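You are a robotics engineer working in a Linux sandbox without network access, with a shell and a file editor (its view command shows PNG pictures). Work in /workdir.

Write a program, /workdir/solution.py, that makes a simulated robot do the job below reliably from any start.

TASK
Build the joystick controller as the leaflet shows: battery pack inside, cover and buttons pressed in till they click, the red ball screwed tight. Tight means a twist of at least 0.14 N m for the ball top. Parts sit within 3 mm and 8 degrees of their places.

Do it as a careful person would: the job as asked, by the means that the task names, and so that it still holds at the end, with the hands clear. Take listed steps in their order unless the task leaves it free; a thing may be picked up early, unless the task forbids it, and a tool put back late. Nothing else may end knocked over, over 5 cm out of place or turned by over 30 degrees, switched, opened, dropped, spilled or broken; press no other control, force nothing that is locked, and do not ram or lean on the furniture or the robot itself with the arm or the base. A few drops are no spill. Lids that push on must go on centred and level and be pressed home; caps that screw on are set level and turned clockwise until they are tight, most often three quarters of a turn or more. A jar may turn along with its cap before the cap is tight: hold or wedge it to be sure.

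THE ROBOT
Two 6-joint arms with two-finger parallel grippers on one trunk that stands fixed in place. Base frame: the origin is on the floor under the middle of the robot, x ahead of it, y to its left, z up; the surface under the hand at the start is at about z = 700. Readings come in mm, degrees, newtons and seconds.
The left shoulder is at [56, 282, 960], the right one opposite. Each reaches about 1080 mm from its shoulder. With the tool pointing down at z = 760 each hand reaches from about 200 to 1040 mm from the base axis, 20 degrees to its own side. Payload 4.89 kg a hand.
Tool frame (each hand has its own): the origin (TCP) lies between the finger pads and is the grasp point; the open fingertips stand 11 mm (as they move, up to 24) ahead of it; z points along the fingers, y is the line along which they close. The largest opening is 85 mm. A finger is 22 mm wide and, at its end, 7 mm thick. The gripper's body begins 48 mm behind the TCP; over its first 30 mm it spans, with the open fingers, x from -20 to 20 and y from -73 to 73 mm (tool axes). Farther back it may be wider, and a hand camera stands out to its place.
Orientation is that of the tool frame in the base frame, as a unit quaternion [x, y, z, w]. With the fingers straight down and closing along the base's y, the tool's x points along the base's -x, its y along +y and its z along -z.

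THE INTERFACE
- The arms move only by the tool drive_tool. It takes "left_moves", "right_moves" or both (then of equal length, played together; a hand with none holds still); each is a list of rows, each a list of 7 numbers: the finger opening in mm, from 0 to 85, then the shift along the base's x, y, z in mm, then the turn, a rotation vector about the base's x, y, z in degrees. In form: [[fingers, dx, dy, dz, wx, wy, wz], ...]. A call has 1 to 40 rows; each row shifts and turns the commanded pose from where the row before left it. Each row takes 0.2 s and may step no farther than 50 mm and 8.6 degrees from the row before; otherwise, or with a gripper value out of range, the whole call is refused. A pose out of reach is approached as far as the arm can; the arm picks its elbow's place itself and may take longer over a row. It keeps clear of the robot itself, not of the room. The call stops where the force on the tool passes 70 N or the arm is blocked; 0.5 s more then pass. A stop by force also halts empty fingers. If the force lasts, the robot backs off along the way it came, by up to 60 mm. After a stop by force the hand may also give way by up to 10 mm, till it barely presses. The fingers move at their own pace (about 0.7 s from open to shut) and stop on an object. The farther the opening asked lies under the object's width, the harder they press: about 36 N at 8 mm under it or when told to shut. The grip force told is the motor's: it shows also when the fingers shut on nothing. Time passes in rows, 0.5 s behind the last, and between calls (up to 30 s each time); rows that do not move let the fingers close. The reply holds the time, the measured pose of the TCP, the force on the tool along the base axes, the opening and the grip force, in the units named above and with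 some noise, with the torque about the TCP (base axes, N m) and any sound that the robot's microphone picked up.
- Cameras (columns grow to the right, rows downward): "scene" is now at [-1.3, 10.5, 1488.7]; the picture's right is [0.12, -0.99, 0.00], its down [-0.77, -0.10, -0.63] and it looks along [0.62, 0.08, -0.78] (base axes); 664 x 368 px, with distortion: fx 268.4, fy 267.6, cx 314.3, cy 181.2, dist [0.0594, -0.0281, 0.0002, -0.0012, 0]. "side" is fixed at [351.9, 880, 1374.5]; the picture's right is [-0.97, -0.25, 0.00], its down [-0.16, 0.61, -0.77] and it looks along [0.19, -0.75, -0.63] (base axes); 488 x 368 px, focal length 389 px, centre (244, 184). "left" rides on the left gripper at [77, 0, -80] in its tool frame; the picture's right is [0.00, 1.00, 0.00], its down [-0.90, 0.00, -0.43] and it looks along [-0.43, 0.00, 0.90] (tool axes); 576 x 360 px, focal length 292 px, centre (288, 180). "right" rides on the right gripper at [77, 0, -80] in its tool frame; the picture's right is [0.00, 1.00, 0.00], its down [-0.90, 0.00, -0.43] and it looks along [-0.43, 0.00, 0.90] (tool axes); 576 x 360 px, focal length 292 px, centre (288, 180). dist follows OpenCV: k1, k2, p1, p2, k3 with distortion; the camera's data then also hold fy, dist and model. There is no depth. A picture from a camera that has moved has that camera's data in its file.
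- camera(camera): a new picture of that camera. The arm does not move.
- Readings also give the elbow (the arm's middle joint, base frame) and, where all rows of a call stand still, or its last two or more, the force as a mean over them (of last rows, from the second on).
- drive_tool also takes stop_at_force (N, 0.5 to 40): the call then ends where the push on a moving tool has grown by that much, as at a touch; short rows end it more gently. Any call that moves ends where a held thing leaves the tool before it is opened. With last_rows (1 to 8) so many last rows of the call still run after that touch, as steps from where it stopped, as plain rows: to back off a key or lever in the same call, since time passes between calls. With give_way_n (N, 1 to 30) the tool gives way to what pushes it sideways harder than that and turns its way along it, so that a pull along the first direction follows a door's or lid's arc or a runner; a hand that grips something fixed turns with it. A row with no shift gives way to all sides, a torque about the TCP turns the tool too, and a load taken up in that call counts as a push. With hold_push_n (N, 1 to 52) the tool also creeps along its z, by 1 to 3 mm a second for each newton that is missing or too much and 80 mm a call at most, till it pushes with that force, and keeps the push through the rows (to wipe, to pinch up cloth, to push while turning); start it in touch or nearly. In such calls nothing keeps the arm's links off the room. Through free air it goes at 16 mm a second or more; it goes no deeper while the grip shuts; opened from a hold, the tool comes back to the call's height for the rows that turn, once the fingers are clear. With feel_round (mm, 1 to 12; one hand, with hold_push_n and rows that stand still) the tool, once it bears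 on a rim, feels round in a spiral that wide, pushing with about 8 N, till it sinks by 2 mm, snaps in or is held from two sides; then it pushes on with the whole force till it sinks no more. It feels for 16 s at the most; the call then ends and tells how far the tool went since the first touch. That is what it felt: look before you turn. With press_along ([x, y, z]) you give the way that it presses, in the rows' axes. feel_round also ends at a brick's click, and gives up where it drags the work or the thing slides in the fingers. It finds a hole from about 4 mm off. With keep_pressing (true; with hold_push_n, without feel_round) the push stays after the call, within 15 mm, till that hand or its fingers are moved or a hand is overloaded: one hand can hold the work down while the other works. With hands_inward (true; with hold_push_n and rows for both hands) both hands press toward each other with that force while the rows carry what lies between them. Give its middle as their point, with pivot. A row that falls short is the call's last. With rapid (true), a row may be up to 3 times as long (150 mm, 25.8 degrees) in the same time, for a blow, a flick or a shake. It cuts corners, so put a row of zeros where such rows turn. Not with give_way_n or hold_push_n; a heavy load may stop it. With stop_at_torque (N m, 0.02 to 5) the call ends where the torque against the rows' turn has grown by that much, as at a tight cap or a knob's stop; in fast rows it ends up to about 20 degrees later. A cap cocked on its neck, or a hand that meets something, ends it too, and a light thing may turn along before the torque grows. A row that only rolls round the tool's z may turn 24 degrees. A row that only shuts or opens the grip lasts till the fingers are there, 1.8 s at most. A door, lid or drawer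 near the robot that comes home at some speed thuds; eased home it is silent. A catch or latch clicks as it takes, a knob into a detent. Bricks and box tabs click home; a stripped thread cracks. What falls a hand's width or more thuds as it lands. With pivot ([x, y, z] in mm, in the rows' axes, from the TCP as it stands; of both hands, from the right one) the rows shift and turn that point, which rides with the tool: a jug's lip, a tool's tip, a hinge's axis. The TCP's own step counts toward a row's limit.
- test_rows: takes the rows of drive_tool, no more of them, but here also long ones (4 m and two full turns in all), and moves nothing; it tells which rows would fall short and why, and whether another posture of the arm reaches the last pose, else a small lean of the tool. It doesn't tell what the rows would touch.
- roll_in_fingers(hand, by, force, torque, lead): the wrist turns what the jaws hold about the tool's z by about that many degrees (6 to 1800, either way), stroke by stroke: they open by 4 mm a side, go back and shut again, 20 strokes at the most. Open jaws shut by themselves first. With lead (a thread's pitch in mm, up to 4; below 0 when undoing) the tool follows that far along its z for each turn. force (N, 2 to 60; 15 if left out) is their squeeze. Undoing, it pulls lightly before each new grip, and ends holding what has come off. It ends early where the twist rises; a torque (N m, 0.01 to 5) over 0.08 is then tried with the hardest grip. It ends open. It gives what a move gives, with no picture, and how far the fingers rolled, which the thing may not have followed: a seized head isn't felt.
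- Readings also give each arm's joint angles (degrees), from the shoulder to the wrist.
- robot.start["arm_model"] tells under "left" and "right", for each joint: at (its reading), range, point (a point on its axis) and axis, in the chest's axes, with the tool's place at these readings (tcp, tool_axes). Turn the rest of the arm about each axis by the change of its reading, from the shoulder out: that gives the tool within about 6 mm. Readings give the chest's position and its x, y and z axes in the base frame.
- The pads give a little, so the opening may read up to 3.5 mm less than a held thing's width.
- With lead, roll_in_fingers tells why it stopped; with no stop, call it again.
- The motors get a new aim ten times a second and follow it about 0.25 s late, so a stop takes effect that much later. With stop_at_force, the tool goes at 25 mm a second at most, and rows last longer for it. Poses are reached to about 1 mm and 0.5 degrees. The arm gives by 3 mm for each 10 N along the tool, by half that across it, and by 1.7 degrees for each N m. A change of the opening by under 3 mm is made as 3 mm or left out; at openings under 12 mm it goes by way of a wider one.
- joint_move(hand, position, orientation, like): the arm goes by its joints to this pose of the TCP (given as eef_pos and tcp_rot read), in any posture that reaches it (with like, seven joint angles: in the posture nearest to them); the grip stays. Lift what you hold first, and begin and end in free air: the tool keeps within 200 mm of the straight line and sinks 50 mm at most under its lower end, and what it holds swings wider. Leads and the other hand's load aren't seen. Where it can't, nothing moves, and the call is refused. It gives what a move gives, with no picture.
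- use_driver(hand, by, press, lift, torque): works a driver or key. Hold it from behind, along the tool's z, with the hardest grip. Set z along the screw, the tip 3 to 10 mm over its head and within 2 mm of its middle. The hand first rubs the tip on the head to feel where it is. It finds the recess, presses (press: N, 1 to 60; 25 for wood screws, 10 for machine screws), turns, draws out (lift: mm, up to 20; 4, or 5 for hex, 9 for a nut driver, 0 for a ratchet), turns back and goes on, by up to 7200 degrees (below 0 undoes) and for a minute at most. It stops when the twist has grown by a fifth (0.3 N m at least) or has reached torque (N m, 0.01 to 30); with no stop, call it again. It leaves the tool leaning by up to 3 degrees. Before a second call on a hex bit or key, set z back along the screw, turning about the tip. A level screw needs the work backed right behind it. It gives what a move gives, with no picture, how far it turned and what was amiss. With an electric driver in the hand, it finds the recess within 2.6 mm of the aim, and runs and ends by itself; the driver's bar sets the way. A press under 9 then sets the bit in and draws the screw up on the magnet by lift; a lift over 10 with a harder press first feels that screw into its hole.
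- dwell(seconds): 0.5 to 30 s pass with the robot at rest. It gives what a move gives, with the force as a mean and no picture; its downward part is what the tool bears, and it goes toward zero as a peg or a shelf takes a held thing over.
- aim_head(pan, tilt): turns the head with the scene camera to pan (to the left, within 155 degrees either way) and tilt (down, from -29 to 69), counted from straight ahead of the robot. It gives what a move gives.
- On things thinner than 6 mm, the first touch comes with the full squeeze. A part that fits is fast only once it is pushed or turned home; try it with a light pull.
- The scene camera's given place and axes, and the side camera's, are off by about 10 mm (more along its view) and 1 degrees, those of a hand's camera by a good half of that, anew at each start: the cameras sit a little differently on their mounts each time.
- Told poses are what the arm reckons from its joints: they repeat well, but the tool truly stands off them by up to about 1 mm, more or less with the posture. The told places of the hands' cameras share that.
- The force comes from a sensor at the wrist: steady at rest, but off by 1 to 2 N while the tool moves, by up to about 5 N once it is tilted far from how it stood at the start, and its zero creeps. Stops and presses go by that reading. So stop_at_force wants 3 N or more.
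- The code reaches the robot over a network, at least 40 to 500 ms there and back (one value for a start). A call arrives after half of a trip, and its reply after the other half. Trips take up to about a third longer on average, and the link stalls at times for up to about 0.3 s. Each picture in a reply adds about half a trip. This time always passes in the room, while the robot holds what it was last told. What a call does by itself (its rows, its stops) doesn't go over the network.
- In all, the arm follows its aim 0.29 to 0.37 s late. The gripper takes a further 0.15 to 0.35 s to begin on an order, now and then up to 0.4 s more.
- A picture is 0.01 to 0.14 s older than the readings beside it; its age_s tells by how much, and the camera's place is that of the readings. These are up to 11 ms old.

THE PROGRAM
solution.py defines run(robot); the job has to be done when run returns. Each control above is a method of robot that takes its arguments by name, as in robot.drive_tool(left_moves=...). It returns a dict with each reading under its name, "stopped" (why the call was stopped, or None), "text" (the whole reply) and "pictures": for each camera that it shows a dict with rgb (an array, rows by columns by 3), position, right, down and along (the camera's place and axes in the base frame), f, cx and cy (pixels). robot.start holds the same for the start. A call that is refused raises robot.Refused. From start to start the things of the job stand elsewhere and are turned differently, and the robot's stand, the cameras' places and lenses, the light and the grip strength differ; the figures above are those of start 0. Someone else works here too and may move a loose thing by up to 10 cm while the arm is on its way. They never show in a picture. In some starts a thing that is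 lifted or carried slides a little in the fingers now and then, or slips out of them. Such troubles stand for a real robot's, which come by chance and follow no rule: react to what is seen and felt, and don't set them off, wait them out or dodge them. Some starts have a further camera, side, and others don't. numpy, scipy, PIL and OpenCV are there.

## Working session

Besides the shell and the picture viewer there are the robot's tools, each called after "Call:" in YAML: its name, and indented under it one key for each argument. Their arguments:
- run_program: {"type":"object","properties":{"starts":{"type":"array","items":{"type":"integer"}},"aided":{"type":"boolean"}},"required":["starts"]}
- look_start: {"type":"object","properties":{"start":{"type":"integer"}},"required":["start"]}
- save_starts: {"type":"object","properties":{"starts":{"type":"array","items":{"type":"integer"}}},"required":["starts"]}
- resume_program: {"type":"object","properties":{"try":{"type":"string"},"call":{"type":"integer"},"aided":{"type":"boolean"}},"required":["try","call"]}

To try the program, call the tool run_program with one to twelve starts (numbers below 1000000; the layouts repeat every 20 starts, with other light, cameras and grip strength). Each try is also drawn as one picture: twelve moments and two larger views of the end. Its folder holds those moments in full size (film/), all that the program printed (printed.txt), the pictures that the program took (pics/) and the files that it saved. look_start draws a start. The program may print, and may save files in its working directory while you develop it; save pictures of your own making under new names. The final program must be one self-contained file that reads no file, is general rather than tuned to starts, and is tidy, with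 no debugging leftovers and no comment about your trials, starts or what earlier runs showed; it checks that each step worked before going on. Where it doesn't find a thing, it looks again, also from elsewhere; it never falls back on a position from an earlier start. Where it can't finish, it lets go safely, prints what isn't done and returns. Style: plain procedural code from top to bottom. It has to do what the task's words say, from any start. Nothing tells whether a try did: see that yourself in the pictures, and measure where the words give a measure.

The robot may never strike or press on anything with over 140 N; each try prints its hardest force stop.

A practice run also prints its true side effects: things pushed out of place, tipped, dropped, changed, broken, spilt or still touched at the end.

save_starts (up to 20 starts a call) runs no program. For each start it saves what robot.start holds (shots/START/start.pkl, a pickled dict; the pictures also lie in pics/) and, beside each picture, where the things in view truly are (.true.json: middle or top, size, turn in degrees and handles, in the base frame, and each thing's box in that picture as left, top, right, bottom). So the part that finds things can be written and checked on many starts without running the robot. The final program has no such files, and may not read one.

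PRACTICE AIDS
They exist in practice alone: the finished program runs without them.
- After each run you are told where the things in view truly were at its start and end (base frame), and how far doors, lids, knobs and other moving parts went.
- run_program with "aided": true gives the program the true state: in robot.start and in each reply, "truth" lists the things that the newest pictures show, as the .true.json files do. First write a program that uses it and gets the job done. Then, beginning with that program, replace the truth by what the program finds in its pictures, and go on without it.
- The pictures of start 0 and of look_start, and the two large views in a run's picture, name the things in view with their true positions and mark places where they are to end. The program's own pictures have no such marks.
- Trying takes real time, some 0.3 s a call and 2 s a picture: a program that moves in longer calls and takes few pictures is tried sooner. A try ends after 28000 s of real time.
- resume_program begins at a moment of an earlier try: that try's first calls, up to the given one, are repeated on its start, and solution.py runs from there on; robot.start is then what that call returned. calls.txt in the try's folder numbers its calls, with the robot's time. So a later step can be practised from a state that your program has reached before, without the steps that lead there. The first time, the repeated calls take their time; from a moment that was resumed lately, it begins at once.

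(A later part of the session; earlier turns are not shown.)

```bash
cd /workdir && cat src/3_case.py src/4_parts.py
```

```text
# ---------------------------------------------------------------- seeing the case

def panel_pattern(x, y):
    """How bright and how purple the panel looks at these places of its own frame."""
    panel = (np.abs(x) < CASE_HALF[0]) & (np.abs(y) < CASE_HALF[1])
    gaps = (np.abs(x - WELL[0]) < WELL_HALF[0]) & (np.abs(y - WELL[1]) < WELL_HALF[1])
    for hole_x, hole_y, radius in HOLES.values():
        gaps |= np.hypot(x - hole_x, y - hole_y) < radius
    return (panel & ~gaps).astype(np.float32), panel & gaps


def purple_map(rgb):
    """From 0 to 1: how much more blue than green a pixel holds, against the warm wood around."""
    blue = np.log((rgb[..., 2] + 6) / (rgb[..., 1] + 6))
    red = np.log((rgb[..., 0] + 6) / (rgb[..., 1] + 6))
    wood = np.median(blue[red > np.median(red)])
    return (np.clip((blue - min(wood, -0.3) - 0.3) / 0.2, 0, 1) * np.clip((rgb.max(-1) - 22) / 16, 0, 1)).astype(np.float32)


def rough_case(view, around, reach, panel_z):
    """The case's pose from its purple panel, and how well the pattern fits (up to 1)."""
    cell, half = 3.0, 60
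    steps = np.arange(-reach - half * cell, reach + half * cell + 1, cell)
    x, y = np.meshgrid(around[0] + steps, around[1] + steps, indexing="ij")
    pixels = project(view, np.stack([x, y, np.full_like(x, panel_z)], -1))
    shown = in_picture(view, pixels)
    if view["tool"] is not None:
        shown &= sample(open_view_mask(view), pixels) > 0.5
    seen = ((2 * sample(purple_map(view["rgb"]), pixels) - 1) * shown).astype(np.float32)
    u, v = np.meshgrid(*[np.arange(-half, half + 1) * cell] * 2, indexing="ij")
    best = (-1.0, None)
    for yaw in np.arange(-180.0, 180.0, 4.0):
        cos, sin = np.cos(np.radians(yaw)), np.sin(np.radians(yaw))
        own_x, own_y = u * cos + v * sin, v * cos - u * sin
        panel, gaps = panel_pattern(own_x, own_y)
        border = (np.abs(own_x) < CASE_HALF[0] + 14) & (np.abs(own_y) < CASE_HALF[1] + 14) & (panel == 0)
        pattern = (panel - 2.0 * border - 1.0 * gaps).astype(np.float32)
        scores = cv2.matchTemplate(seen, pattern / np.abs(pattern).sum(), cv2.TM_CCORR)
        i, j = np.unravel_index(scores.argmax(), scores.shape)
        if scores[i, j] > best[0]:
            best = (float(scores[i, j]), pose([x[i + half, 0], y[0, j + half], panel_z], turn([0, 0, yaw])))
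    return best[1], best[0]


def painted(view, frame, solids, margin=0.0):
    """A mask of the pixels that these solids cover."""
    mask = np.zeros(view["rgb"].shape[:2], np.uint8)
    for solid in solids:
        points = apply(frame, hull_points(solid, margin))
        depths = (points - view["pose"][:3, 3]) @ view["pose"][:3, 2]
        if depths.max() > 5:
            points += np.maximum(5 - depths, 0)[:, None] * view["pose"][:3, 2]
            corners = np.clip((project(view, points) - 0.5) * 8, -3e4, 3e4).astype(np.int32)
            cv2.fillConvexPoly(mask, cv2.convexHull(corners), 1, shift=3)
    return mask.astype(bool)


def hull_points(solid, margin=0.0):
    """Points whose convex hull is the solid."""
    kind, middle, size = solid
    if kind == "box":
        signs = np.array([[i, j, k] for i in (-1, 1) for j in (-1, 1) for k in (-1, 1)])
        return middle + signs * np.add(size, margin)
    if kind == "drum":
        levels = [(z, size[0] + margin) for z in (-size[2] - margin, size[2] + margin)]
    else:
        radius = size[0] + margin
        levels = [(z, np.sqrt(max(radius ** 2 - z ** 2, 1.0))) for z in np.linspace(-size[2], radius, 11)]
    return np.vstack([circle(middle + z * UP, radius, radius / 3.5)[0] for z, radius in levels])


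def open_view_mask(view):
    """1 where a hand camera sees past its own fingers, else 0."""
    if "open" not in view:
        view["open"] = 1 - painted(view, view["tool"], gripper_solids(view["opening"]), 1.5).astype(np.float32)
    return view["open"]


def case_lines(filled):
    """The panel's edges and its dial, in its own frame; filled names the openings that are taken."""
    edges = [rectangle((0, 0, 0), CASE_HALF, 5.0)]
    edges += [circle(np.array([x, y, 0]), radius) for name, (x, y, radius) in HOLES.items() if name not in filled]
    if "cover" not in filled:
        edges.append(rectangle(WELL + (0,), WELL_HALF))
    return [(joined(edges), False), (circle(np.array(SHAFT + (0,)), DIAL_RADIUS), True)]


def fit_case(views, case, doubt, reaches, filled=(), covers=(), mount=None, mount_doubt=None):
    """Fits the case's place and turn to the pictures; with a mount, fits the camera's mount as well.

    Returns the case's pose, the mount and the share of the panel's lines that lie on their edges."""
    def posed(x):
        if mount is not None:
            for view in views:
                view["pose"] = view["tool"] @ nudged(mount, x[4:])
        return nudged(case, np.r_[x[:3], 0, 0, x[3]])

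    def misfit(x):
        frame = posed(x)
        return np.concatenate([((project(view, apply(frame, points)) - found) * across).sum(-1) * weight
                               for view, points, found, across, weight in finds])

    x = np.zeros(4 if mount is None else 10)
    for reach in reaches:
        frame, finds = posed(x), []
        shaft = [(frame, CASE_SOLIDS[1:])]
        for view in views:
            for (points, ways), ridge in case_lines(filled):
                seen = in_sight(view, apply(frame, points), list(covers) + shaft)
                if seen.any():
                    placed = apply(frame, points[seen]), ways[seen] @ frame[:3, :3].T
                    finds.append((view, points[seen]) + seek_edges(view, *placed, reach, ridge))
        if not finds:
            return case, mount, 0.0
        x = solve(misfit, doubt if mount is None else np.r_[doubt, mount_doubt], x, 0.25 * reach)
    weights = np.concatenate([find[4] for find in finds])
    share = np.sum((np.abs(misfit(x)) < 0.8 * weights) & (weights > 0.1)) / max(len(weights), 60)
    return posed(x), None if mount is None else nudged(mount, x[4:]), share


def table_colour(views, case):
    """The logarithm of the colour that a camera gives the table in front of the case."""
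    x, y = np.meshgrid(np.arange(-160.0, -110.0, 4.0), np.arange(-130.0, 130.0, 4.0))
    points = apply(case, np.stack([x.ravel(), y.ravel(), np.full(x.size, -CASE_HEIGHT)], -1))
    colours = []
    for view in views:
        pixels = project(view, points)
        colours.append(sample(view["rgb"], pixels[None])[0][in_sight(view, points)])
    return np.log(np.median(np.vstack(colours), axis=0) + 4)


# ---------------------------------------------------------------- seeing the parts

def solid_lines(solid, eye, spacing):
    """The edges of a solid and its outline as seen from eye, all in the solid's frame."""
    kind, middle, size = solid
    middle = np.array(middle, float)
    if kind == "box":
        lines = [rectangle(middle + side * size[2] * UP, size, spacing) for side in (-1, 1)]
        for i in (-1, 1):
            for j in (-1, 1):
                corner = middle + [i * size[0], j * size[1], 0]
                lines.append(segment(corner - size[2] * UP, corner + size[2] * UP, spacing))
        return joined(lines)
    if kind == "drum":
        lines = [circle(middle + side * size[2] * UP, radius, spacing) for side in (-1, 1) for radius in size[:2] if radius]
        distance = np.hypot(*(eye - middle)[:2])
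        if distance > size[0] + 1 and size[2] > 2.5:
            for side in (-1, 1):
                angle = np.radians(heading(eye - middle)) + side * np.arccos(size[0] / distance)
                edge = middle + size[0] * np.array([np.cos(angle), np.sin(angle), 0])
                lines.append(segment(edge - size[2] * UP, edge + size[2] * UP, spacing))
        return joined(lines)
    sine = size[0] / np.linalg.norm(eye - middle)
    axes = Rotation.align_vectors([unit(eye - middle)], [UP])[0].as_matrix()
    points, ways = circle(size[0] * sine * UP, size[0] * np.sqrt(1 - sine ** 2), spacing)
    points, ways = points @ axes.T, ways @ axes.T
    keep = points[:, 2] > -size[2]
    return middle + points[keep], ways[keep]


def part_lines(view, solids, frame, covers=(), spacing=1.5):
    """The points of a part's edges that show in the view, and the directions along them, in its frame."""
    eye = apply(inverse(frame), view["pose"][:3, 3])
    points, ways = joined([solid_lines(solid, eye, spacing) for solid in solids])
    placed = apply(frame, points)
    seen = in_sight(view, placed, covers) & ~hidden_by(view, placed, frame, solids, -0.25)
    return points[seen], ways[seen]


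def fit_part(views, solids, frame, doubt, reaches, covers=()):
    """Fits a part's pose to its edges. Returns the pose and the share of its lines that lie on edges."""
    def misfit(x):
        posed = nudged(frame, x)
        return np.concatenate([((project(view, apply(posed, points)) - found) * across).sum(-1) * weight
                               for view, points, found, across, weight in finds])

    x = np.zeros(6)
    for reach in reaches:
        posed, finds = nudged(frame, x), []
        for view in views:
            points, ways = part_lines(view, solids, posed, covers)
            if len(points):
                finds.append((view, points) + seek_edges(view, apply(posed, points), ways @ posed[:3, :3].T, reach))
        if not finds:
            return frame, 0.0
        x = solve(misfit, doubt, x, 0.3 * reach)
    weights = np.concatenate([find[4] for find in finds])
    return nudged(frame, x), np.sum(weights * (np.abs(misfit(x)) < weights)) / max(len(weights), 30)


def shades(rgb, table):
    """Hue, saturation and brightness of colours, balanced on the table's."""
    logs = np.log(np.maximum(rgb, 0) + 4)
    balanced = logs - table + TABLE_TINT
    red, blue = balanced[..., 0] - balanced[..., 1], balanced[..., 2] - balanced[..., 1]
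    return np.degrees(np.arctan2(blue, red)), np.hypot(red, blue), logs.max(-1) - table[0]


def likeness(name, hue, saturation, brightness, hue_ramp=12.0):
    """From 0 to 1: how well these shades suit the part."""
    hues, saturations, brightnesses = PARTS[name]["colour"]
    misses = (np.abs(wrapped(hue - np.mean(hues))) - np.ptp(hues) / 2) / hue_ramp, \
        np.maximum((saturations[0] - saturation) / (0.08 + 0.4 * saturations[0]), (saturation - saturations[1]) / 0.15), \
        np.maximum(brightnesses[0] - brightness, brightness - brightnesses[1]) / 0.5
    return np.prod([np.clip(1 - miss, 0, 1) for miss in misses], axis=0).astype(np.float32)


def hull(name):
    return np.vstack([hull_points(solid) for solid in PARTS[name]["solids"]])


def middle_of(name, frame):
    return apply(frame, hull(name)[:, 2].max() / 2 * UP)


def lowest(name, frame):
    return apply(frame, hull(name))[:, 2].min()


def resting(name, place, floor, rest=0.0, yaw=0.0):
    """The pose of a part that rests on the level floor with its middle over place."""
    frame = pose((0, 0, 0), turn([0, 0, yaw]) @ turn([0, rest, 0]))
    foot = np.r_[np.asarray(place[:2]) - middle_of(name, frame)[:2], floor - max(rest > 0, 0) * lowest(name, frame)]
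    return pose(foot, frame[:3, :3])


def yaw_period(name, rest):
    """The turn about the vertical after which the part looks the same in this rest (0: any turn)."""
    return PARTS[name]["period"] if rest % 180 == 0 else 180 if rest == 90 else 360


def upright(frame):
    return frame[2, 2] > np.cos(np.radians(25))


def nearest_rest(name, frame):
    return min(PARTS[name]["rests"], key=lambda rest: abs(rest - np.degrees(np.arccos(np.clip(frame[2, 2], -1, 1)))))


def over_case(case, point, margin=0.0):
    return bool((np.abs(apply(inverse(case), point)[:2]) < np.add(CASE_HALF, margin)).all())


def colour_fill(view, name, frame, covers=()):
    """From 0 to 1: how well the colour within the part's outline at this pose suits it."""
    whole = painted(view, frame, PARTS[name]["solids"], -0.5)
    inner = whole & (open_view_mask(view) > 0)
    for cover in covers:
        inner &= ~painted(view, *cover)
    shown = in_picture(view, project(view, apply(frame, hull(name)))).mean()
    if shown * inner.sum() < (0.2 if covers else 0.55) * max(whole.sum(), 60):
        return 0.0
    colours = view["rgb"][inner]
    suits = likeness(name, *shades(colours, view["table"]))
    best = colours[suits >= np.percentile(suits, 85 if name == "sleeve" else 55)]
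    return float(likeness(name, *shades(np.median(best, axis=0), view["table"]), hue_ramp=1.0))


def colour_match(view, name, frame):
    """From 0 to 1: how well the part's colour fills its outline at this pose and ends there."""
    solids, fill = PARTS[name]["solids"], colour_fill(view, name, frame)
    around = painted(view, frame, solids, 6.0) & ~painted(view, frame, solids, 1.5) & (open_view_mask(view) > 0)
    if not fill or not around.any():
        return 0.0
    colours = view["rgb"][around]
    spill = likeness(name, *shades(colours, view["table"])) * (colours.min(-1) < 235)
    return max(fill - spill.mean(), 0.0) / max(fill, 0.3)


def best_shift(view, name, frame, suits, reach):
    """The part's pose, slid along its floor to where edges and colour suit it best, and a score."""
    solids = PARTS[name]["solids"]
    points, ways = part_lines(view, solids, frame, spacing=4.0 if name != "sleeve" else 2.0)
    if len(points) < 10:
        return frame, 0.0
    points, ways = apply(frame, points), ways @ frame[:3, :3].T
    pixels = project(view, points)
    along = unit(project(view, points + 0.2 * ways) - pixels)
    steps = np.linspace(-reach, reach, 17)
    shifts = np.stack(np.meshgrid(steps, steps), -1).reshape(-1, 1, 2)
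    across = np.stack([-along[:, 1], along[:, 0]], -1) * 1.2
    contrast = sample(view["rgb"], pixels + shifts + across) - sample(view["rgb"], pixels + shifts - across)
    edges = np.clip(np.linalg.norm(contrast, axis=-1) / 30, 0, 1).mean(1)
    inner = pixels.mean(0) + np.vstack([(pixels - pixels.mean(0)) * share for share in (0.45, 0.85)])
    fill = sample(suits, inner + shifts).mean(1)
    scores = edges * (0.25 + fill / (suits.max() + 0.01))
    middle = middle_of(name, frame)
    moved = on_plane(view, project(view, middle) + shifts[scores.argmax(), 0], middle[2])
    return nudged(frame, np.r_[moved - middle, 0, 0, 0]), scores.max()


def colour_seeds(view, name, suits, floor):
    """The pixels around which patches of the part's colour and size stand out, and its size in pixels."""
    size = np.ptp(hull(name), axis=0) * view["f"][0] / max(view["pose"][2, 3] - floor, 80.0)
    kernel = np.ones((int(1.4 * np.median(size)) | 1,) * 2, np.uint8)
    smooth = cv2.GaussianBlur(suits, (0, 0), 0.8)
    ground = cv2.morphologyEx(smooth, cv2.MORPH_OPEN, kernel)
    around = cv2.blur(suits, (3 * len(kernel),) * 2)
    response = cv2.GaussianBlur(smooth - ground, (0, 0), size[:2].mean() / 4) / (1 + 8 * around)
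    peaks = (response >= cv2.dilate(response, np.ones((int(0.7 * np.median(size)) | 1,) * 2))) & (response > 0.01)
    return (np.argwhere(peaks)[np.argsort(-response[peaks])][:, ::-1] + 0.5)[:6], size


def spot(view, name, case, taken=(), fallen=False):
    """The likely poses of a part in one picture, as (quality, pose) pairs.

    taken lists places that belong to other parts; with fallen, it may lie on its side as well."""
    part, panel = PARTS[name], case[2, 3]
    suits = likeness(name, *shades(view["rgb"], view["table"])) * open_view_mask(view)
    seeds, size = colour_seeds(view, name, suits, panel - CASE_HEIGHT + 20)
    half_height = hull(name)[:, 2].max() / 2
    results = []
    for seed in seeds:
        on_case = over_case(case, on_plane(view, seed, panel + half_height), -5.0)
        floor = panel if on_case else panel - CASE_HEIGHT + TRAY_FLOOR
        place = on_plane(view, seed, floor + half_height)
        if np.linalg.norm(place - view["pose"][:3, 3]) > 520:
            continue
        near = np.zeros_like(suits)
        cv2.circle(near, tuple(int(c) for c in seed), int(size.max()), 1.0, -1)
        for rest in part["rests"] if fallen else (0,):
            period = yaw_period(name, rest)
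            guesses = [best_shift(view, name, resting(name, place, floor, rest, yaw), suits * near, 0.45 * size.max())
                       for yaw in np.arange(0, max(period, 1), 15)]
            frame = max(guesses, key=lambda guess: guess[1])[0]
            doubt = (5, 5, 2.5, 0.01, 0.01, 8 if period else 0.01)
            frame, share = fit_part([view], part["solids"], frame, doubt, (5, 4, 3, 2))
            if share > 0.3 and all(np.linalg.norm((middle_of(name, frame) - other)[:2]) > 12 for other in taken):
                match = colour_match(view, name, frame)
                if match > 0.2:
                    results.append((share / part["clear"] * (0.6 + 0.4 * match), frame))
    return results
```

```bash
cd /workdir && cat src/5_motion.py
```

```text
# ---------------------------------------------------------------- moving and looking
# An arm is a dict: the robot, the hand's name, its last reply, what it was last told, what is known of its
# camera, its load (the held part's name, width and pose in the tool frame) and the work, which both arms share.

class GiveUp(Exception):
    """The job can't go on."""


def new_arm(robot, hand, work):
    arm = {"robot": robot, "hand": hand, "work": work, "reply": robot.start, "snaps": 0, "load": None,
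           "mount": pose(CAMERA_AT, CAMERA_AXES), "table": None, "panel": TABLE_Z + CASE_HEIGHT}
    arm["aim"], arm["opening"] = tool_pose(arm), min(reading(arm, "width"), 85.0)
    return arm


def reading(arm, name):
    return arm["reply"][arm["hand"] + "_" + name]


def tool_pose(arm):
    return pose(reading(arm, "eef_pos"), Rotation.from_quat(reading(arm, "tcp_rot")).as_matrix())


def command(arm, control, **arguments):
    """Calls one of the robot's controls, keeps the reply and counts the snaps heard."""
    arm["reply"] = getattr(arm["robot"], control)(**arguments)
    arm["snaps"] += any("heard" in line and "snap" in line for line in arm["reply"]["text"].splitlines())
    return arm["reply"]


def stopped_by(arm, words):
    return words in (arm["reply"]["stopped"] or "")


def lean_and_yaw(axes):
    """The tool's lean from straight down, as a rotation vector, with its yaw as the third number."""
    sideways = np.cross(-UP, axes[:, 2])
    lean = unit(sideways) * np.degrees(np.arctan2(np.linalg.norm(sideways), -axes[2, 2]))
    return lean + UP * heading(-(turn(-lean) @ axes)[:, 0])


def move(arm, goal=None, opening=None, step=45.0, swing=8.0, hold=0, **options):
    """Moves the tool straight to goal and holds still for some rows. Tells whether it got there."""
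    start = arm["aim"]
    goal = start if goal is None else goal
    arm["opening"] = float(np.clip(arm["opening"] if opening is None else opening, 0, 85))
    first, last = lean_and_yaw(start[:3, :3]), lean_and_yaw(goal[:3, :3])
    shift = goal[:3, 3] - start[:3, 3]
    count = int(np.ceil(max(np.linalg.norm(shift) / step, (np.linalg.norm((last - first)[:2]) + abs(last - first)[2]) / swing, 1)))
    way = [turn(angles * [1, 1, 0]) @ turn(angles * UP) for angles in np.linspace(first, last, count + 1)]
    rows = [[arm["opening"], *map(float, shift / count), *map(float, turn_vector(after @ before.T))]
            for before, after in zip(way, way[1:])]
    rows += [[arm["opening"]] + [0.0] * 6] * hold
    for index in range(0, len(rows), 40):
        if command(arm, "drive_tool", **{arm["hand"] + "_moves": rows[index:index + 40]}, **options)["stopped"]:
            break
    tool = tool_pose(arm)
    there = np.linalg.norm(tool[:3, 3] - goal[:3, 3]) < 3 and np.linalg.norm(turn_vector(tool[:3, :3] @ goal[:3, :3].T)) < 2
    there = bool(there and not arm["reply"]["stopped"] and "hold_push_n" not in options)
    arm["aim"] = goal if there else tool
    return there


def raised(frame, height):
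    return pose(frame[:3, 3] + height * UP, frame[:3, :3])


def at_height(frame, z):
    return raised(frame, z - frame[2, 3])


def rise(arm, height, **options):
    """Goes straight up by this much, even if the last order lies deeper than the tool stands."""
    goal = raised(pose(tool_pose(arm)[:3, 3], arm["aim"][:3, :3]), height)
    for _ in range(3):
        if move(arm, goal, **options) or tool_pose(arm)[2, 3] > goal[2, 3] - 3:
            return


def settle(arm, goal, point=(0.0, 0.0, 0.0), **options):
    """Goes to goal and trims until this point of the tool frame is in its place."""
    if not move(arm, goal, hold=1, **options) and (arm["reply"]["stopped"] or not move(arm, goal, hold=1, **options)):
        return False
    for _ in range(4):
        error = apply(goal, point) - apply(tool_pose(arm), point)
        if np.linalg.norm(error[:2]) < 0.4:
            break
        if not move(arm, nudged(arm["aim"], np.r_[0.7 * error[:2], 0, 0, 0, 0]), hold=1):
            return False
    return True


def travel(arm, goal, opening=None):
    """Takes the empty hand to goal: up, across above everything on the case, and down."""
    here = tool_pose(arm)
    level = arm["panel"] + SHAFT_HEIGHT + 75
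    if here[2, 3] < level - 3 and np.linalg.norm((goal - here)[:2, 3]) > 5:
        rise(arm, level - here[2, 3])
    if goal[2, 3] < level - 3 and np.linalg.norm((goal - here)[:2, 3]) > 5:
        move(arm, at_height(goal, level), opening)
    return move(arm, goal, opening, hold=1) or move(arm, goal, opening, hold=1)


def reachable(arm, point):
    return np.hypot(point[0] - ARM_BASE[0], point[1] - SIDE[arm["hand"]] * ARM_BASE[1]) < ARM_REACH


def park(arm):
    travel(arm, pose((480.0, SIDE[arm["hand"]] * 520.0, 1000.0), TOOL_DOWN), 85.0)


def picture(arm):
    taken = arm["robot"].camera(camera=arm["hand"])["pictures"][arm["hand"]]
    view = make_view(taken, tool_pose(arm), reading(arm, "width"), arm["mount"])
    view["table"] = arm["table"]
    return view


def look_at(arm, point, distance, yaw=0.0, pitch=0.0, above=25.0):
    """A picture with the point this far from the camera and this far above the picture's middle."""
    axes = tool_axes(yaw, pitch)
    travel(arm, pose(point - axes @ (CAMERA_AT + CAMERA_AXES @ [0, -above, distance]), axes), 85.0)
    return picture(arm)


def seat_pose(case, name, height=0.0):
    return case @ pose(PARTS[name]["seat"] + height * UP)


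def built(work):
    """What stands on the case, as (pose, solids) pairs."""
    return [(seat_pose(work["case"], name), PARTS[name]["solids"]) for name in work["done"] if name != "battery"]


def scan_for_case(arm):
    """Where the head camera sees the case."""
    best, best_score = None, 0.1
    for pan, tilt in ((0, 52), (-25, 52), (25, 52), (0, 38), (0, 65)):
        command(arm, "aim_head", pan=pan, tilt=tilt)
        view = make_view(arm["robot"].camera(camera="scene")["pictures"]["scene"])
        case, score = rough_case(view, on_plane(view, view["centre"], arm["panel"]), 350, arm["panel"])
        if score > best_score:
            best, best_score = case, score
        if best_score > 0.22:
            break
    if best is None:
        raise GiveUp("the case is not to be seen")
    return best


def calibrate(arm):
    """Finds the case with the hand camera, and from five views of it how that camera sits on the hand."""
    work, side = arm["work"], SIDE[arm["hand"]]
    for distance, reach in ((270, 70), (340, 160), (300, 120)):
        arm["mount"] = pose(CAMERA_AT, CAMERA_AXES)
        views = [look_at(arm, work["case"][:3, 3], distance)]
        case, score = rough_case(views[0], work["case"][:2, 3], reach, arm["panel"])
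        if score < 0.3:
            continue
        work["case"] = case
        seen = fit_case(views, case, (10, 10, 10, 3), (12, 8, 5, 3, 2), work["done"], built(work))[0]
        case, mount = at_height(seen, arm["panel"]), raised(arm["mount"], seen[2, 3] - arm["panel"])
        views += [look_at(arm, case[:3, 3], far, side * yaw, pitch)
                  for yaw, pitch, far in ((50, 5, 250), (0, 22, 240), (-35, -12, 240), (-85, 5, 280))]
        case, mount, share = fit_case(views, case, (10, 10, 5, 3), (14, 10, 7, 5, 3, 2, 1.5), work["done"], built(work),
                                      mount, (8, 8, 10, 1, 1, 1))
        if share > 0.7:
            work["case"], arm["mount"], arm["panel"], arm["table"] = case, mount, case[2, 3], table_colour(views, case)
            return
    raise GiveUp("the %s camera can't make out the case" % arm["hand"])


def track_case(arm, view, covers=()):
    """Follows small shifts of the case in this picture. Tells whether it is still about where it was."""
    work, load = arm["work"], arm["load"]
    covers = built(work) + list(covers) + ([(view["tool"] @ load["pose"], PARTS[load["name"]]["solids"])] if load else [])
    for reaches in ((4, 3, 2, 1.5), (14, 10, 7, 4, 3, 2, 1.5)):
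        case, _, share = fit_case([view], work["case"], (3, 3, 0.01, 1), reaches, work["done"], covers)
        if share > 0.65:
            work["case"] = case
            return True
    return False


def refind_case(arm):
    """Looks for the case anew from high above; the hand keeps what it holds."""
    work = arm["work"]
    for offset in ((0, 0), (-70, 80), (-70, -80), (60, 0)):
        rise(arm, max(arm["panel"] + 150 - tool_pose(arm)[2, 3], 0))
        move(arm, pose(work["case"][:3, 3] + [offset[0] - 20, offset[1], 220], TOOL_DOWN), step=30, hold=1)
        view = picture(arm)
        case, score = rough_case(view, work["case"][:2, 3], 130, arm["panel"])
        if score > 0.25:
            before, work["case"] = work["case"], case
            if track_case(arm, view):
                return
            work["case"] = before
    raise GiveUp("the case is no longer to be seen")
```

```bash
cd /workdir && cat src/6_steps.py
```

```text
# ---------------------------------------------------------------- finding a part

def look_down(arm, place, height):
    """A picture from nearly straight above this place of the table."""
    travel(arm, pose((place[0] + 25.0, place[1], arm["panel"] - CASE_HEIGHT + height), TOOL_DOWN), 85.0)
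    return picture(arm)


def within_reach(arm, point):
    """Whether the hand gets to this point and stays clear of the leaflet behind the case."""
    return reachable(arm, point) and apply(inverse(arm["work"]["case"]), point)[0] < CASE_HALF[0] + 55


def rated(work, name, quality, frame):
    """The quality of a find, less for each time it has failed there and for lying down without a cause."""
    failures = sum(np.linalg.norm((middle_of(name, frame) - place)[:2]) < 10 for place in work["failed at"][name])
    return quality - 0.1 * failures - (0.0 if upright(frame) else 0.03 if work["mishap"] else 0.25)


def survey(arm, view, wanted):
    """Notes where this picture shows the hand's other loose parts. Returns the wanted one's quality and pose."""
    work, result = arm["work"], (0.0, None)
    seats = [seat_pose(work["case"], name)[:3, 3] for name in work["done"]]
    unmoved = {name: middle_of(name, frame) for name, frame in work["parts"].items()
               if name not in work["done"] and colour_match(view, name, frame) > 0.5}
    for name in (name for name, part in PARTS.items() if name not in work["done"] and part["hand"] == arm["hand"]):
        known = work["parts"].get(name)
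        if name != wanted and known is not None:
            if name in unmoved or not in_sight(view, middle_of(name, known)[None])[0]:
                continue
        taken = seats + [place for other, place in unmoved.items() if other != name]
        finds = [(rated(work, name, quality, frame), frame)
                 for quality, frame in spot(view, name, work["case"], taken, name == wanted)
                 if within_reach(arm, frame[:3, 3])]
        best = max(finds, key=lambda find: find[0], default=(0.0, None))
        if name == wanted:
            result = best
        elif best[0] > SURE:
            work["parts"][name] = best[1]
    return result


def find_part(arm, name):
    """Looks for the part where it was last seen, then ever farther around. Returns its pose and a view from above."""
    work, side = arm["work"], SIDE[arm["hand"]]
    known = work["parts"].get(name)
    last = apply(work["case"], (-40, side * 290, 0))[:2] if known is None else middle_of(name, known)[:2]
    grid = [np.array([x, side * y]) for x in (360.0, 560.0, 760.0) for y in (-250.0, -50.0, 200.0, 480.0)]
    stations = [(last, 185.0)] * (known is not None) + [(last - [60, 0], 300.0)]
    stations += [(last + [shift, 0], 185.0) for shift in (-80, 80)]
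    stations += [(place, 300.0) for place in sorted(grid, key=lambda place: np.linalg.norm(place + [40, 0] - last))]
    best = (0.0, None, None)
    for place, height in stations:
        if best[0] > SURE or (best[0] > LIKELY and np.linalg.norm(place - last) > 250):
            break
        if not reachable(arm, place + [25, 0]) or (height < 200 and not within_reach(arm, np.r_[place, TABLE_Z])):
            continue
        view = look_down(arm, place, height)
        quality, frame = survey(arm, view, name)
        if quality > POSSIBLE - 0.1 and (height > 200 or np.linalg.norm(middle_of(name, frame)[:2] - place) > 45):
            view = look_down(arm, middle_of(name, frame), 185.0 + 35 * over_case(work["case"], frame[:3, 3]))
            quality, frame = survey(arm, view, name)
        if quality > best[0]:
            best = (quality, frame, view)
    if best[0] < POSSIBLE:
        raise GiveUp("the %s is not to be found" % name)
    work["parts"][name] = best[1]
    return best[1:]


# ---------------------------------------------------------------- taking and carrying a part

def floor_under(arm, name, frame):
    """The level that the part rests on, and the level that the fingertips must stay above."""
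    table, low = arm["panel"] - CASE_HEIGHT, lowest(name, frame)
    if over_case(arm["work"]["case"], middle_of(name, frame)):
        return arm["panel"], arm["panel"]
    levels = table + np.array([0, TRAY_FLOOR] + [RAIL_TOP] * (name == "washer"))
    level = levels[np.abs(levels - low).argmin()]
    return level, min(level, table + TRAY_FLOOR)


def grip_for(name, frame):
    """The width between the fingers, the height gripped and how far past it the fingertips go."""
    width, height, tips = PARTS[name]["grip"] if upright(frame) else PARTS[name].get("fallen_grip", PARTS[name]["grip"])
    return width, height, height - tips if upright(frame) else 9.0


def grip_pose(name, frame, axes, floor):
    """The tool's pose for a deep grip on the part with these axes, the fingertips above the floor."""
    width, height, depth = grip_for(name, frame)
    middle = apply(frame, height * UP)
    corner = middle[2] + depth * axes[2, 2] - PAD_HALF_WIDTH * abs(axes[2, 0])
    depth -= max(floor + 0.5 - corner, 0) / -axes[2, 2]
    return pose(middle + (depth - fingertip(width)) * axes[:, 2], axes)


def clearance(arm, name, tool, opening):
    """About how far the open gripper at this pose stays from the case and the other parts."""
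    work = arm["work"]
    others = [(frame, PARTS[other]["solids"]) for other, frame in work["parts"].items()
              if other != name and other not in work["done"]]
    fingers = gripper_solids(opening)
    finger_points = apply(tool, joined([solid_lines(solid, UP, 4.0) for solid in fingers])[0])
    for margin in (0.0, 1.5, 3.0):
        for frame, solids in others + built(work) + [(work["case"], CASE_SOLIDS)]:
            points = apply(frame, joined([solid_lines(solid, 300 * UP, 4.0) for solid in solids])[0])
            high_points = points[points[:, 2] > finger_points[:, 2].min()]
            low_fingers = finger_points[finger_points[:, 2] < points[:, 2].max() - 0.1]
            if inside(fingers, apply(inverse(tool), high_points), margin).any() \
                    or inside(solids, apply(inverse(frame), low_fingers), margin).any():
                return margin - 1.5
    return 3.0


def choose_grip(arm, name, frame):
    """The tool's axes and the opening that take the part and keep clear of its neighbours."""
    work = arm["work"]
    if yaw_period(name, nearest_rest(name, frame)):
        yaws = [wrapped(heading(frame[:3, 1]) - 90, 180)]
    else:
        first = heading(work["case"][:3, 0]) - 90 * SIDE[arm["hand"]] * (name == "washer")
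        yaws = [wrapped(first + change, 181) for change in (0, 30, -30, 60, -60, 90)]
        yaws = np.roll(yaws, work["misses"][name])
    floor = floor_under(arm, name, frame)[1]
    options = [(tool_axes(yaw), grip_for(name, frame)[0] + room) for room in (14.0, 7.0) for yaw in yaws]
    return max(options, key=lambda option: clearance(arm, name, grip_pose(name, frame, option[0], floor), option[1]))


def refit(arm, views, name, frame):
    """The part's pose from several views, put on its floor where it is near it, and the share of edges met."""
    solids, rest = PARTS[name]["solids"], nearest_rest(name, frame)
    turning = 3.0 if yaw_period(name, rest) else 0.01
    covers = [(raised(arm["work"]["case"], -1.0), CASE_SOLIDS[:1])]
    free, share = fit_part(views, solids, frame, (3, 3, 3, 2, 2, turning), (6, 4, 3, 2), covers)
    flat = resting(name, middle_of(name, free), floor_under(arm, name, free)[0], rest, heading(free[:3, 1]) - 90)
    flat, flat_share = fit_part(views, solids, flat, (3, 3, 0.01, 0.01, 0.01, turning), (3, 2, 1.5), covers)
    alike = abs((middle_of(name, flat) - middle_of(name, free))[2]) < 2.5 and flat[:3, 2] @ free[:3, 2] > 0.997
    return (flat, max(flat_share, share)) if alike or flat_share > share - 0.1 else (free, share)


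def holding(arm):
    load = arm["load"]
    return bool(load) and not stopped_by(arm, "left the tool") and abs(reading(arm, "width") - load["width"]) < 3.5


def centred(held, height):
    """A part's pose in the tool frame once the fingers have pushed it to their middle and squared it."""
    own_z = unit(held[:3, 2] * [1, 0, 1])
    own_y = np.array([0.0, 1.0 if held[1, 1] > 0 else -1.0, 0.0])
    axes = np.stack([np.cross(own_y, own_z), own_y, own_z], -1)
    return pose(apply(held, height * UP) * [1, 0, 1] - height * own_z, axes)


def close_in(arm, name, frame, view, axes, opening):
    """Brings the open fingers around the part, with a look from above it and one from there.

    Returns its pose, or None if it isn't where it was seen or the fingers meet something."""
    part, work = PARTS[name], arm["work"]
    for stage in ("above", "around"):
        grip = grip_pose(name, frame, axes, floor_under(arm, name, frame)[1])
        tips = apply(grip, fingertip(opening) * UP)[2] - PAD_HALF_WIDTH * abs(axes[2, 0])
        above = raised(grip, max(apply(frame, hull(name))[:, 2].max() + 10 - tips, 22.0))
        if stage == "above":
            there = travel(arm, raised(above, 25), opening) and move(arm, above, hold=1, stop_at_force=5)
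        else:
            if np.linalg.norm((above - arm["aim"])[:2, 3]) > 1.5:
                move(arm, at_height(above, arm["aim"][2, 3]))
            there = move(arm, grip, step=3.0, hold=1, stop_at_force=5)
        if not there:
            work["misses"][name] += 1
            work["mishap"] = True
            return None
        before, view = view, picture(arm)
        closer, share = refit(arm, [before, view], name, frame)
        newest = fit_part([view], part["solids"], closer, (0.3,) * 6, (2,))[1]
        if min(share, newest) < 0.55 * part["clear"] or np.linalg.norm((closer - frame)[:2, 3]) > 4:
            work["failed at"][name].append(middle_of(name, frame))
            return None
        frame = work["parts"][name] = closer
    return frame


def take(arm, name, frame, view, axes, opening):
    """Grips the part and lifts it. Tells whether it is in the hand."""
    work = arm["work"]
    frame = close_in(arm, name, frame, view, axes, opening)
    if frame is not None:
        width, height, _ = grip_for(name, frame)
        move(arm, opening=width - 10, hold=2)
        arm["load"] = {"name": name, "width": width, "pose": centred(inverse(tool_pose(arm)) @ frame, height)}
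        if holding(arm):
            work["handled"].add(name)
            work["failed at"][name] = []
            top = raised(arm["aim"], max(arm["panel"] + 22 - lowest(name, frame), 35.0))
            return shift_load(arm, raised(arm["aim"], 12), step=6.0) and shift_load(arm, top)
        arm["load"] = None
        work["misses"][name] += 1
        work["failed at"][name].append(middle_of(name, frame))
        move(arm, opening=opening, hold=1)
    rise(arm, 50)
    return False


def load_pose(arm):
    return tool_pose(arm) @ arm["load"]["pose"]


def let_go(arm, room=6.0, hold=1):
    """Opens the fingers by this much and notes where the part was."""
    load = arm["load"]
    arm["work"]["parts"][load["name"]], arm["load"] = load_pose(arm), None
    move(arm, opening=load["width"] + room, hold=hold)


def still_held(arm):
    """Tells whether the part is in the fingers; if not, lets it come to rest and clears the place."""
    if holding(arm):
        return True
    arm["work"]["mishap"] = True
    let_go(arm, hold=6)
    rise(arm, 40, step=15.0)
    return False


def shift_load(arm, goal, step=25.0):
    """Moves the tool with its load through free air. Tells whether the part is still held."""
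    move(arm, goal, step=step, hold=1)
    if holding(arm) and arm["reply"]["stopped"]:
        raise GiveUp("the way of the %s is blocked" % arm["load"]["name"])
    return still_held(arm)


def carry(arm, goal):
    """Carries the held part, at the height it needs, to above this pose and down to it. Tells if it is still held."""
    name, to_tool = arm["load"]["name"], inverse(arm["load"]["pose"])
    here = load_pose(arm)
    path = np.linspace(here[:2, 3], goal[:2, 3], 40)
    near_shaft = np.linalg.norm(path - apply(arm["work"]["case"], SHAFT + (0,))[:2], axis=1).min() < 62
    level = max(arm["panel"] + (SHAFT_HEIGHT + 14 if near_shaft else 22), lowest(name, goal))
    way = [here, raised(here, max(level - lowest(name, here), 0)), raised(goal, level - lowest(name, goal)), goal]
    for before, after in zip(way, way[1:]):
        change = np.abs(after - before)
        if (change.max() > 2.0 or change[:3, :3].max() > 0.02) and not shift_load(arm, after @ to_tool):
            return False
    return True


def check_grip(arm, view):
    """Corrects the held part's pose in the tool frame where this picture shows that it has slid or swung."""
    load = arm["load"]
    part = PARTS[load["name"]]
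    local = dict(view, pose=inverse(view["tool"]) @ view["pose"], tool=np.eye(4))
    grasp = pose(part["grip"][1] * UP)
    solids = [(kind, middle - grasp[:3, 3], size) for kind, middle, size in part["solids"]]
    before = load["pose"] @ grasp
    results = []
    for swings, doubt in ((0.0,), 0.01), ((0.0, -14.0, 14.0), 0.01 if load["name"] == "ball" else 4.0):
        best = (before, 0.3)
        for guess in [(0, 0, slide, 0, swing, 0) for swing in swings for slide in (0, 3, 6, 9, 12, -3)]:
            now, share = fit_part([local], solids, nudged(before, guess), (0.2, 0.1, 3, 0.01, doubt, 0.01),
                                  (6, 4, 3, 2, 1.5))
            if share > best[1] + 0.04:
                best = (now, share)
            if best[1] > 0.85 * part["clear"]:
                break
        results.append(best)
    (slid, slid_share), (swung, swung_share) = results
    slide = slid[2, 3] - before[2, 3]
    if swung_share > slid_share + 0.12 and abs(turn_vector(swung[:3, :3] @ before[:3, :3].T)[1]) > 4:
        load["pose"] = swung @ inverse(grasp)
    elif slide > 1.0 or slide < -2.5:
        load["pose"] = raised(load["pose"], slide)


def put_down(arm, rest=0.0, yaw=None):
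    """Sets the held part down on the free table in front of the case, in this rest pose, and lets go."""
    work, name, to_tool = arm["work"], arm["load"]["name"], inverse(arm["load"]["pose"])
    others = [frame[:2, 3] for other, frame in work["parts"].items() if other != name and other not in work["done"]]
    places = [apply(work["case"], (-CASE_HALF[0] - 120, y, 0))[:2] for y in (0, -70, 70)]
    place = max(places, key=lambda place: min([np.linalg.norm(place - other) for other in others] + [130.0]))
    yaw = heading(load_pose(arm)[:3, 1]) - 90 if yaw is None else yaw
    goal = resting(name, place, arm["panel"] - CASE_HEIGHT, rest, yaw)
    if carry(arm, raised(goal, CASE_HEIGHT + 22)) and shift_load(arm, raised(goal, 14) @ to_tool, step=20.0):
        move(arm, raised(goal, -3) @ to_tool, step=1.5, stop_at_force=3)
        let_go(arm, 15.0, hold=2)
        move(arm, nudged(arm["aim"], np.r_[-30 * arm["aim"][:3, 2] + 15 * UP, 0, 0, 0]), step=15.0)
        rise(arm, 110)


def turn_over(arm, name, frame, view):
    """Brings a fallen part a step nearer to standing upright.

    First it is laid down in the open, its top to the side away from the arm. There the hand takes it
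    leaning one way, leans far over the other way and sets it down."""
    work, away = arm["work"], -90 * SIDE[arm["hand"]]
    rest = nearest_rest(name, frame)
    period = yaw_period(name, rest)
    askew = wrapped(heading(frame[:3, 1]) - 90 - away, period) if period else 0.0
    in_the_open = apply(inverse(work["case"]), middle_of(name, frame))[0] < -CASE_HALF[0] - 90
    work["mishap"] = True
    if in_the_open and abs(askew) < 25:
        frame = resting(name, middle_of(name, frame), lowest(name, frame), rest, away + askew)
        swing = min(rest, 90)
        axes = tool_axes(askew - away, swing - FARTHEST_LEAN)
        if take(arm, name, frame, view, axes, grip_for(name, frame)[0] + 15):
            put_down(arm, rest - swing, away)
    elif take(arm, name, frame, view, *choose_grip(arm, name, frame)):
        yaw = heading(load_pose(arm)[:3, 1]) - 90
        put_down(arm, rest, yaw + wrapped(away - yaw, period) if period else yaw)


# ---------------------------------------------------------------- fitting a part

def over_seat(arm, height):
    """The held part's pose, upright, with its foot this far over its entry."""
    name, case = arm["load"]["name"], arm["work"]["case"]
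    part, ahead = PARTS[name], heading(case[:3, 0])
    yaw = heading((arm["aim"] @ arm["load"]["pose"])[:3, 1]) - 90
    if name != "washer":
        yaw += wrapped(ahead, 180) - lean_and_yaw(arm["aim"][:3, :3])[2]
    if part["period"]:
        yaw += wrapped(ahead - yaw, 180)
    return pose(apply(case, part["seat"][:2] + (part["entry"] + height,)), turn([0, 0, yaw]))


def depth_reached(arm):
    return arm["panel"] + PARTS[arm["load"]["name"]]["entry"] - load_pose(arm)[2, 3]


def lead_in(arm):
    """Leads the held part into its hole or onto the shaft. Tells whether it went in; if not, the hand is empty."""
    load = arm["load"]
    part = PARTS[load["name"]]
    for _ in range(4):
        if not carry(arm, over_seat(arm, 14.0 if part["entry"] else 22.0)):
            return False
        view = picture(arm)
        check_grip(arm, view)
        if not track_case(arm, view):
            refind_case(arm)
            continue
        goal = over_seat(arm, 3.0)
        if np.linalg.norm((goal - load_pose(arm))[:2, 3]) > 6:
            continue
        if settle(arm, goal @ inverse(load["pose"]), load["pose"][:3, 3], step=5.0):
            move(arm, raised(arm["aim"], -3.0 - part["sink"]), step=1.5, stop_at_force=4)
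            if -1.5 < depth_reached(arm) < part["within"] and holding(arm):
                move(arm, hold=4, hold_push_n=5, feel_round=2.5)
        if not still_held(arm):
            return False
        if depth_reached(arm) > part["within"]:
            return True
        rise(arm, max(depth_reached(arm), 0) + 14, step=8.0)
    put_down(arm)
    return False


def bring(arm, name):
    """Finds the part, takes it and leads it in; a fallen one is set up instead. Tells whether it is in."""
    frame, view = find_part(arm, name)
    if not upright(frame):
        turn_over(arm, name, frame, view)
        return False
    if not (take(arm, name, frame, view, *choose_grip(arm, name, frame)) and lead_in(arm)):
        return False
    if PARTS[name]["ending"] != "screw":
        let_go(arm)
        rise(arm, 30 + 25 * (name == "washer"), step=15.0)
    return True


def press_home(arm, name, snaps_before):
    """Presses on the part's middle with shut fingers. Tells whether it went home, with a click if it has one."""
    part, clicks = PARTS[name], PARTS[name]["ending"] == "click"
    home = pose(apply(seat_pose(arm["work"]["case"], name), (part["height"] + fingertip(0)) * UP),
                tool_axes(lean_and_yaw(arm["aim"][:3, :3])[2]))
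    travel(arm, raised(home, 22), 0.0)
    move(arm, raised(home, -3), step=2.0, stop_at_force=4)
    if tool_pose(arm)[2, 3] > home[2, 3] + 4:
        move(arm, hold=4, hold_push_n=8)
    is_home = False
    if -2.5 < tool_pose(arm)[2, 3] - home[2, 3] < 4:
        for force in (15, 25, 35, 45, 52) if clicks else (8, 20):
            move(arm, hold=4, hold_push_n=force)
            proud = abs(tool_pose(arm)[2, 3] - home[2, 3])
            is_home = arm["snaps"] > snaps_before or (force > 50 and proud < 0.7) if clicks else proud < 1.5
            if is_home:
                break
    rise(arm, 45, step=20.0)
    return is_home


def ball_grip(arm, height, yaw):
    """The tool's pose around the ball where it stands on the thread, this far over its seat."""
    ball = seat_pose(arm["work"]["case"], "ball", height)
    return grip_pose("ball", ball, tool_axes(wrapped(heading(ball[:3, 0]), 180) + yaw), ball[2, 3])


def screw_down(arm, height):
    """Rolls the ball down the thread; an empty hand takes it at this height first. Tells whether it got seated."""
    if arm["load"] is None:
        travel(arm, ball_grip(arm, height + 35, 0), 50.0)
        if not move(arm, ball_grip(arm, height, 0), step=3.0, hold=1, stop_at_force=5):
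            return False
        move(arm, opening=25.0, hold=2)
    arm["work"]["parts"]["ball"], arm["load"] = seat_pose(arm["work"]["case"], "ball"), None
    if abs(reading(arm, "width") - PARTS["ball"]["grip"][0]) > 3.5:
        return False
    move(arm, hold=3, hold_push_n=5)
    for _ in range(6):
        command(arm, "roll_in_fingers", hand=arm["hand"], by=720, force=20, torque=0.2, lead=1.0)
        arm["aim"], arm["opening"] = tool_pose(arm), reading(arm, "width")
        if arm["reply"]["stopped"]:
            break
    return stopped_by(arm, "twist")


def tighten(arm):
    """Turns the seated ball with the hardest grip till the wrist feels a firm twist, and a little more."""
    for twist in TWISTS:
        grip = ball_grip(arm, 0.0, 25)
        grip[:2, 3] = tool_pose(arm)[:2, 3]
        move(arm, opening=50.0)
        move(arm, grip, hold=1)
        move(arm, opening=0.0, hold=2)
        move(arm, nudged(grip, (0, 0, 0, 0, 0, -50)), swing=1.5, stop_at_torque=twist)
        if stopped_by(arm, "torque"):
            move(arm, nudged(arm["aim"], (0, 0, 0, 0, 0, -8)), swing=2.0)
            return True
    return False


def sits(arm, name):
    """How far above its seat the part stands, or None if a look doesn't show it there."""
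    part, work = PARTS[name], arm["work"]
    for _ in range(2):
        seat = seat_pose(work["case"], name)
        top = max(part["height"], part["entry"] - part["seat"][2])
        travel(arm, pose(apply(seat, (top + 65) * UP), TOOL_DOWN), 60.0)
        view = picture(arm)
        if track_case(arm, view, [(seat, part["solids"])]):
            break
        refind_case(arm)
    covers = [(work["case"], CASE_SOLIDS[1:] * (name in ("sleeve", "washer")))] + built(work)
    body = (raised(work["case"], -8.5 if name == "battery" else -1.0), CASE_SOLIDS[:1])
    best, best_share = None, 0.45
    for height in (0.0, 4.0, 8.0):
        seat = seat_pose(work["case"], name, height)
        frame, share = fit_part([view], part["solids"], seat, (0.3, 0.3, 3, 1, 1, 0.01), (4, 3, 2, 1.5), covers + [body])
        if share > best_share and frame[2, 2] > np.cos(np.radians(8)) and colour_fill(view, name, frame, covers) > 0.2:
            best, best_share = frame[2, 3] - seat[2, 3] + height, share + 0.05
    return best


def fasten(arm, name, height, snaps_before):
    """Presses or screws the part home, as it needs, and looks at it. Tells whether it is home."""
    ending = PARTS[name]["ending"]
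    if ending in ("push", "click"):
        return press_home(arm, name, snaps_before) and sits(arm, name) is not None
    if ending == "screw":
        tight = screw_down(arm, height) and tighten(arm)
        move(arm, opening=55.0, hold=1)
        rise(arm, 45, step=15.0)
        if not tight:
            return False
    height = sits(arm, name)
    return height is not None and height < 2.5


def fit_in(arm, name):
    """Brings one part to its seat and fastens it, over again where a step fails."""
    work, snaps_before, failures = arm["work"], arm["snaps"], 0
    for _ in range(12):
        at_seat = name in work["handled"] and over_case(work["case"], work["parts"][name][:3, 3])
        height = sits(arm, name) if at_seat and failures < 3 else None
        if height is None:
            failures = 0
            if not bring(arm, name):
                continue
        if fasten(arm, name, height, snaps_before):
            work["done"].append(name)
            return
        failures += 1
    raise GiveUp("the %s would not go in" % name)


def leave_safely(arm):
    """Sets down what the hand still holds, where it was taken from, and parks the arm."""
    if holding(arm):
        origin = arm["work"]["parts"][arm["load"]["name"]] @ inverse(arm["load"]["pose"])
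        rise(arm, max(arm["panel"] + 130 - tool_pose(arm)[2, 3], 0))
        move(arm, at_height(origin, arm["aim"][2, 3]), step=25.0, stop_at_force=10)
        move(arm, at_height(arm["aim"], origin[2, 3] - 3), step=5.0, stop_at_force=4)
        let_go(arm)
    park(arm)


def run(robot):
    work = {"case": None, "parts": {}, "done": [], "handled": set(), "mishap": False,
            "misses": dict.fromkeys(PARTS, 0), "failed at": {name: [] for name in PARTS}}
    arms = {hand: new_arm(robot, hand, work) for hand in SIDE}
    arm = arms["right"]
    try:
        for hand in SIDE:
            park(arms[hand])
        work["case"] = scan_for_case(arm)
        calibrate(arm)
        for name, part in PARTS.items():
            if part["hand"] != arm["hand"]:
                park(arm)
                arm = arms[part["hand"]]
                work["case"] = at_height(work["case"], arm["panel"])
                if arm["table"] is None:
                    calibrate(arm)
            fit_in(arm, name)
        print("The controller is built.")
    except (GiveUp, robot.Refused) as trouble:
        missing = ", ".join(name for name in PARTS if name not in work["done"])
        print("Not done: %s. Still to fit: %s." % (trouble, missing))
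    leave_safely(arm)
```

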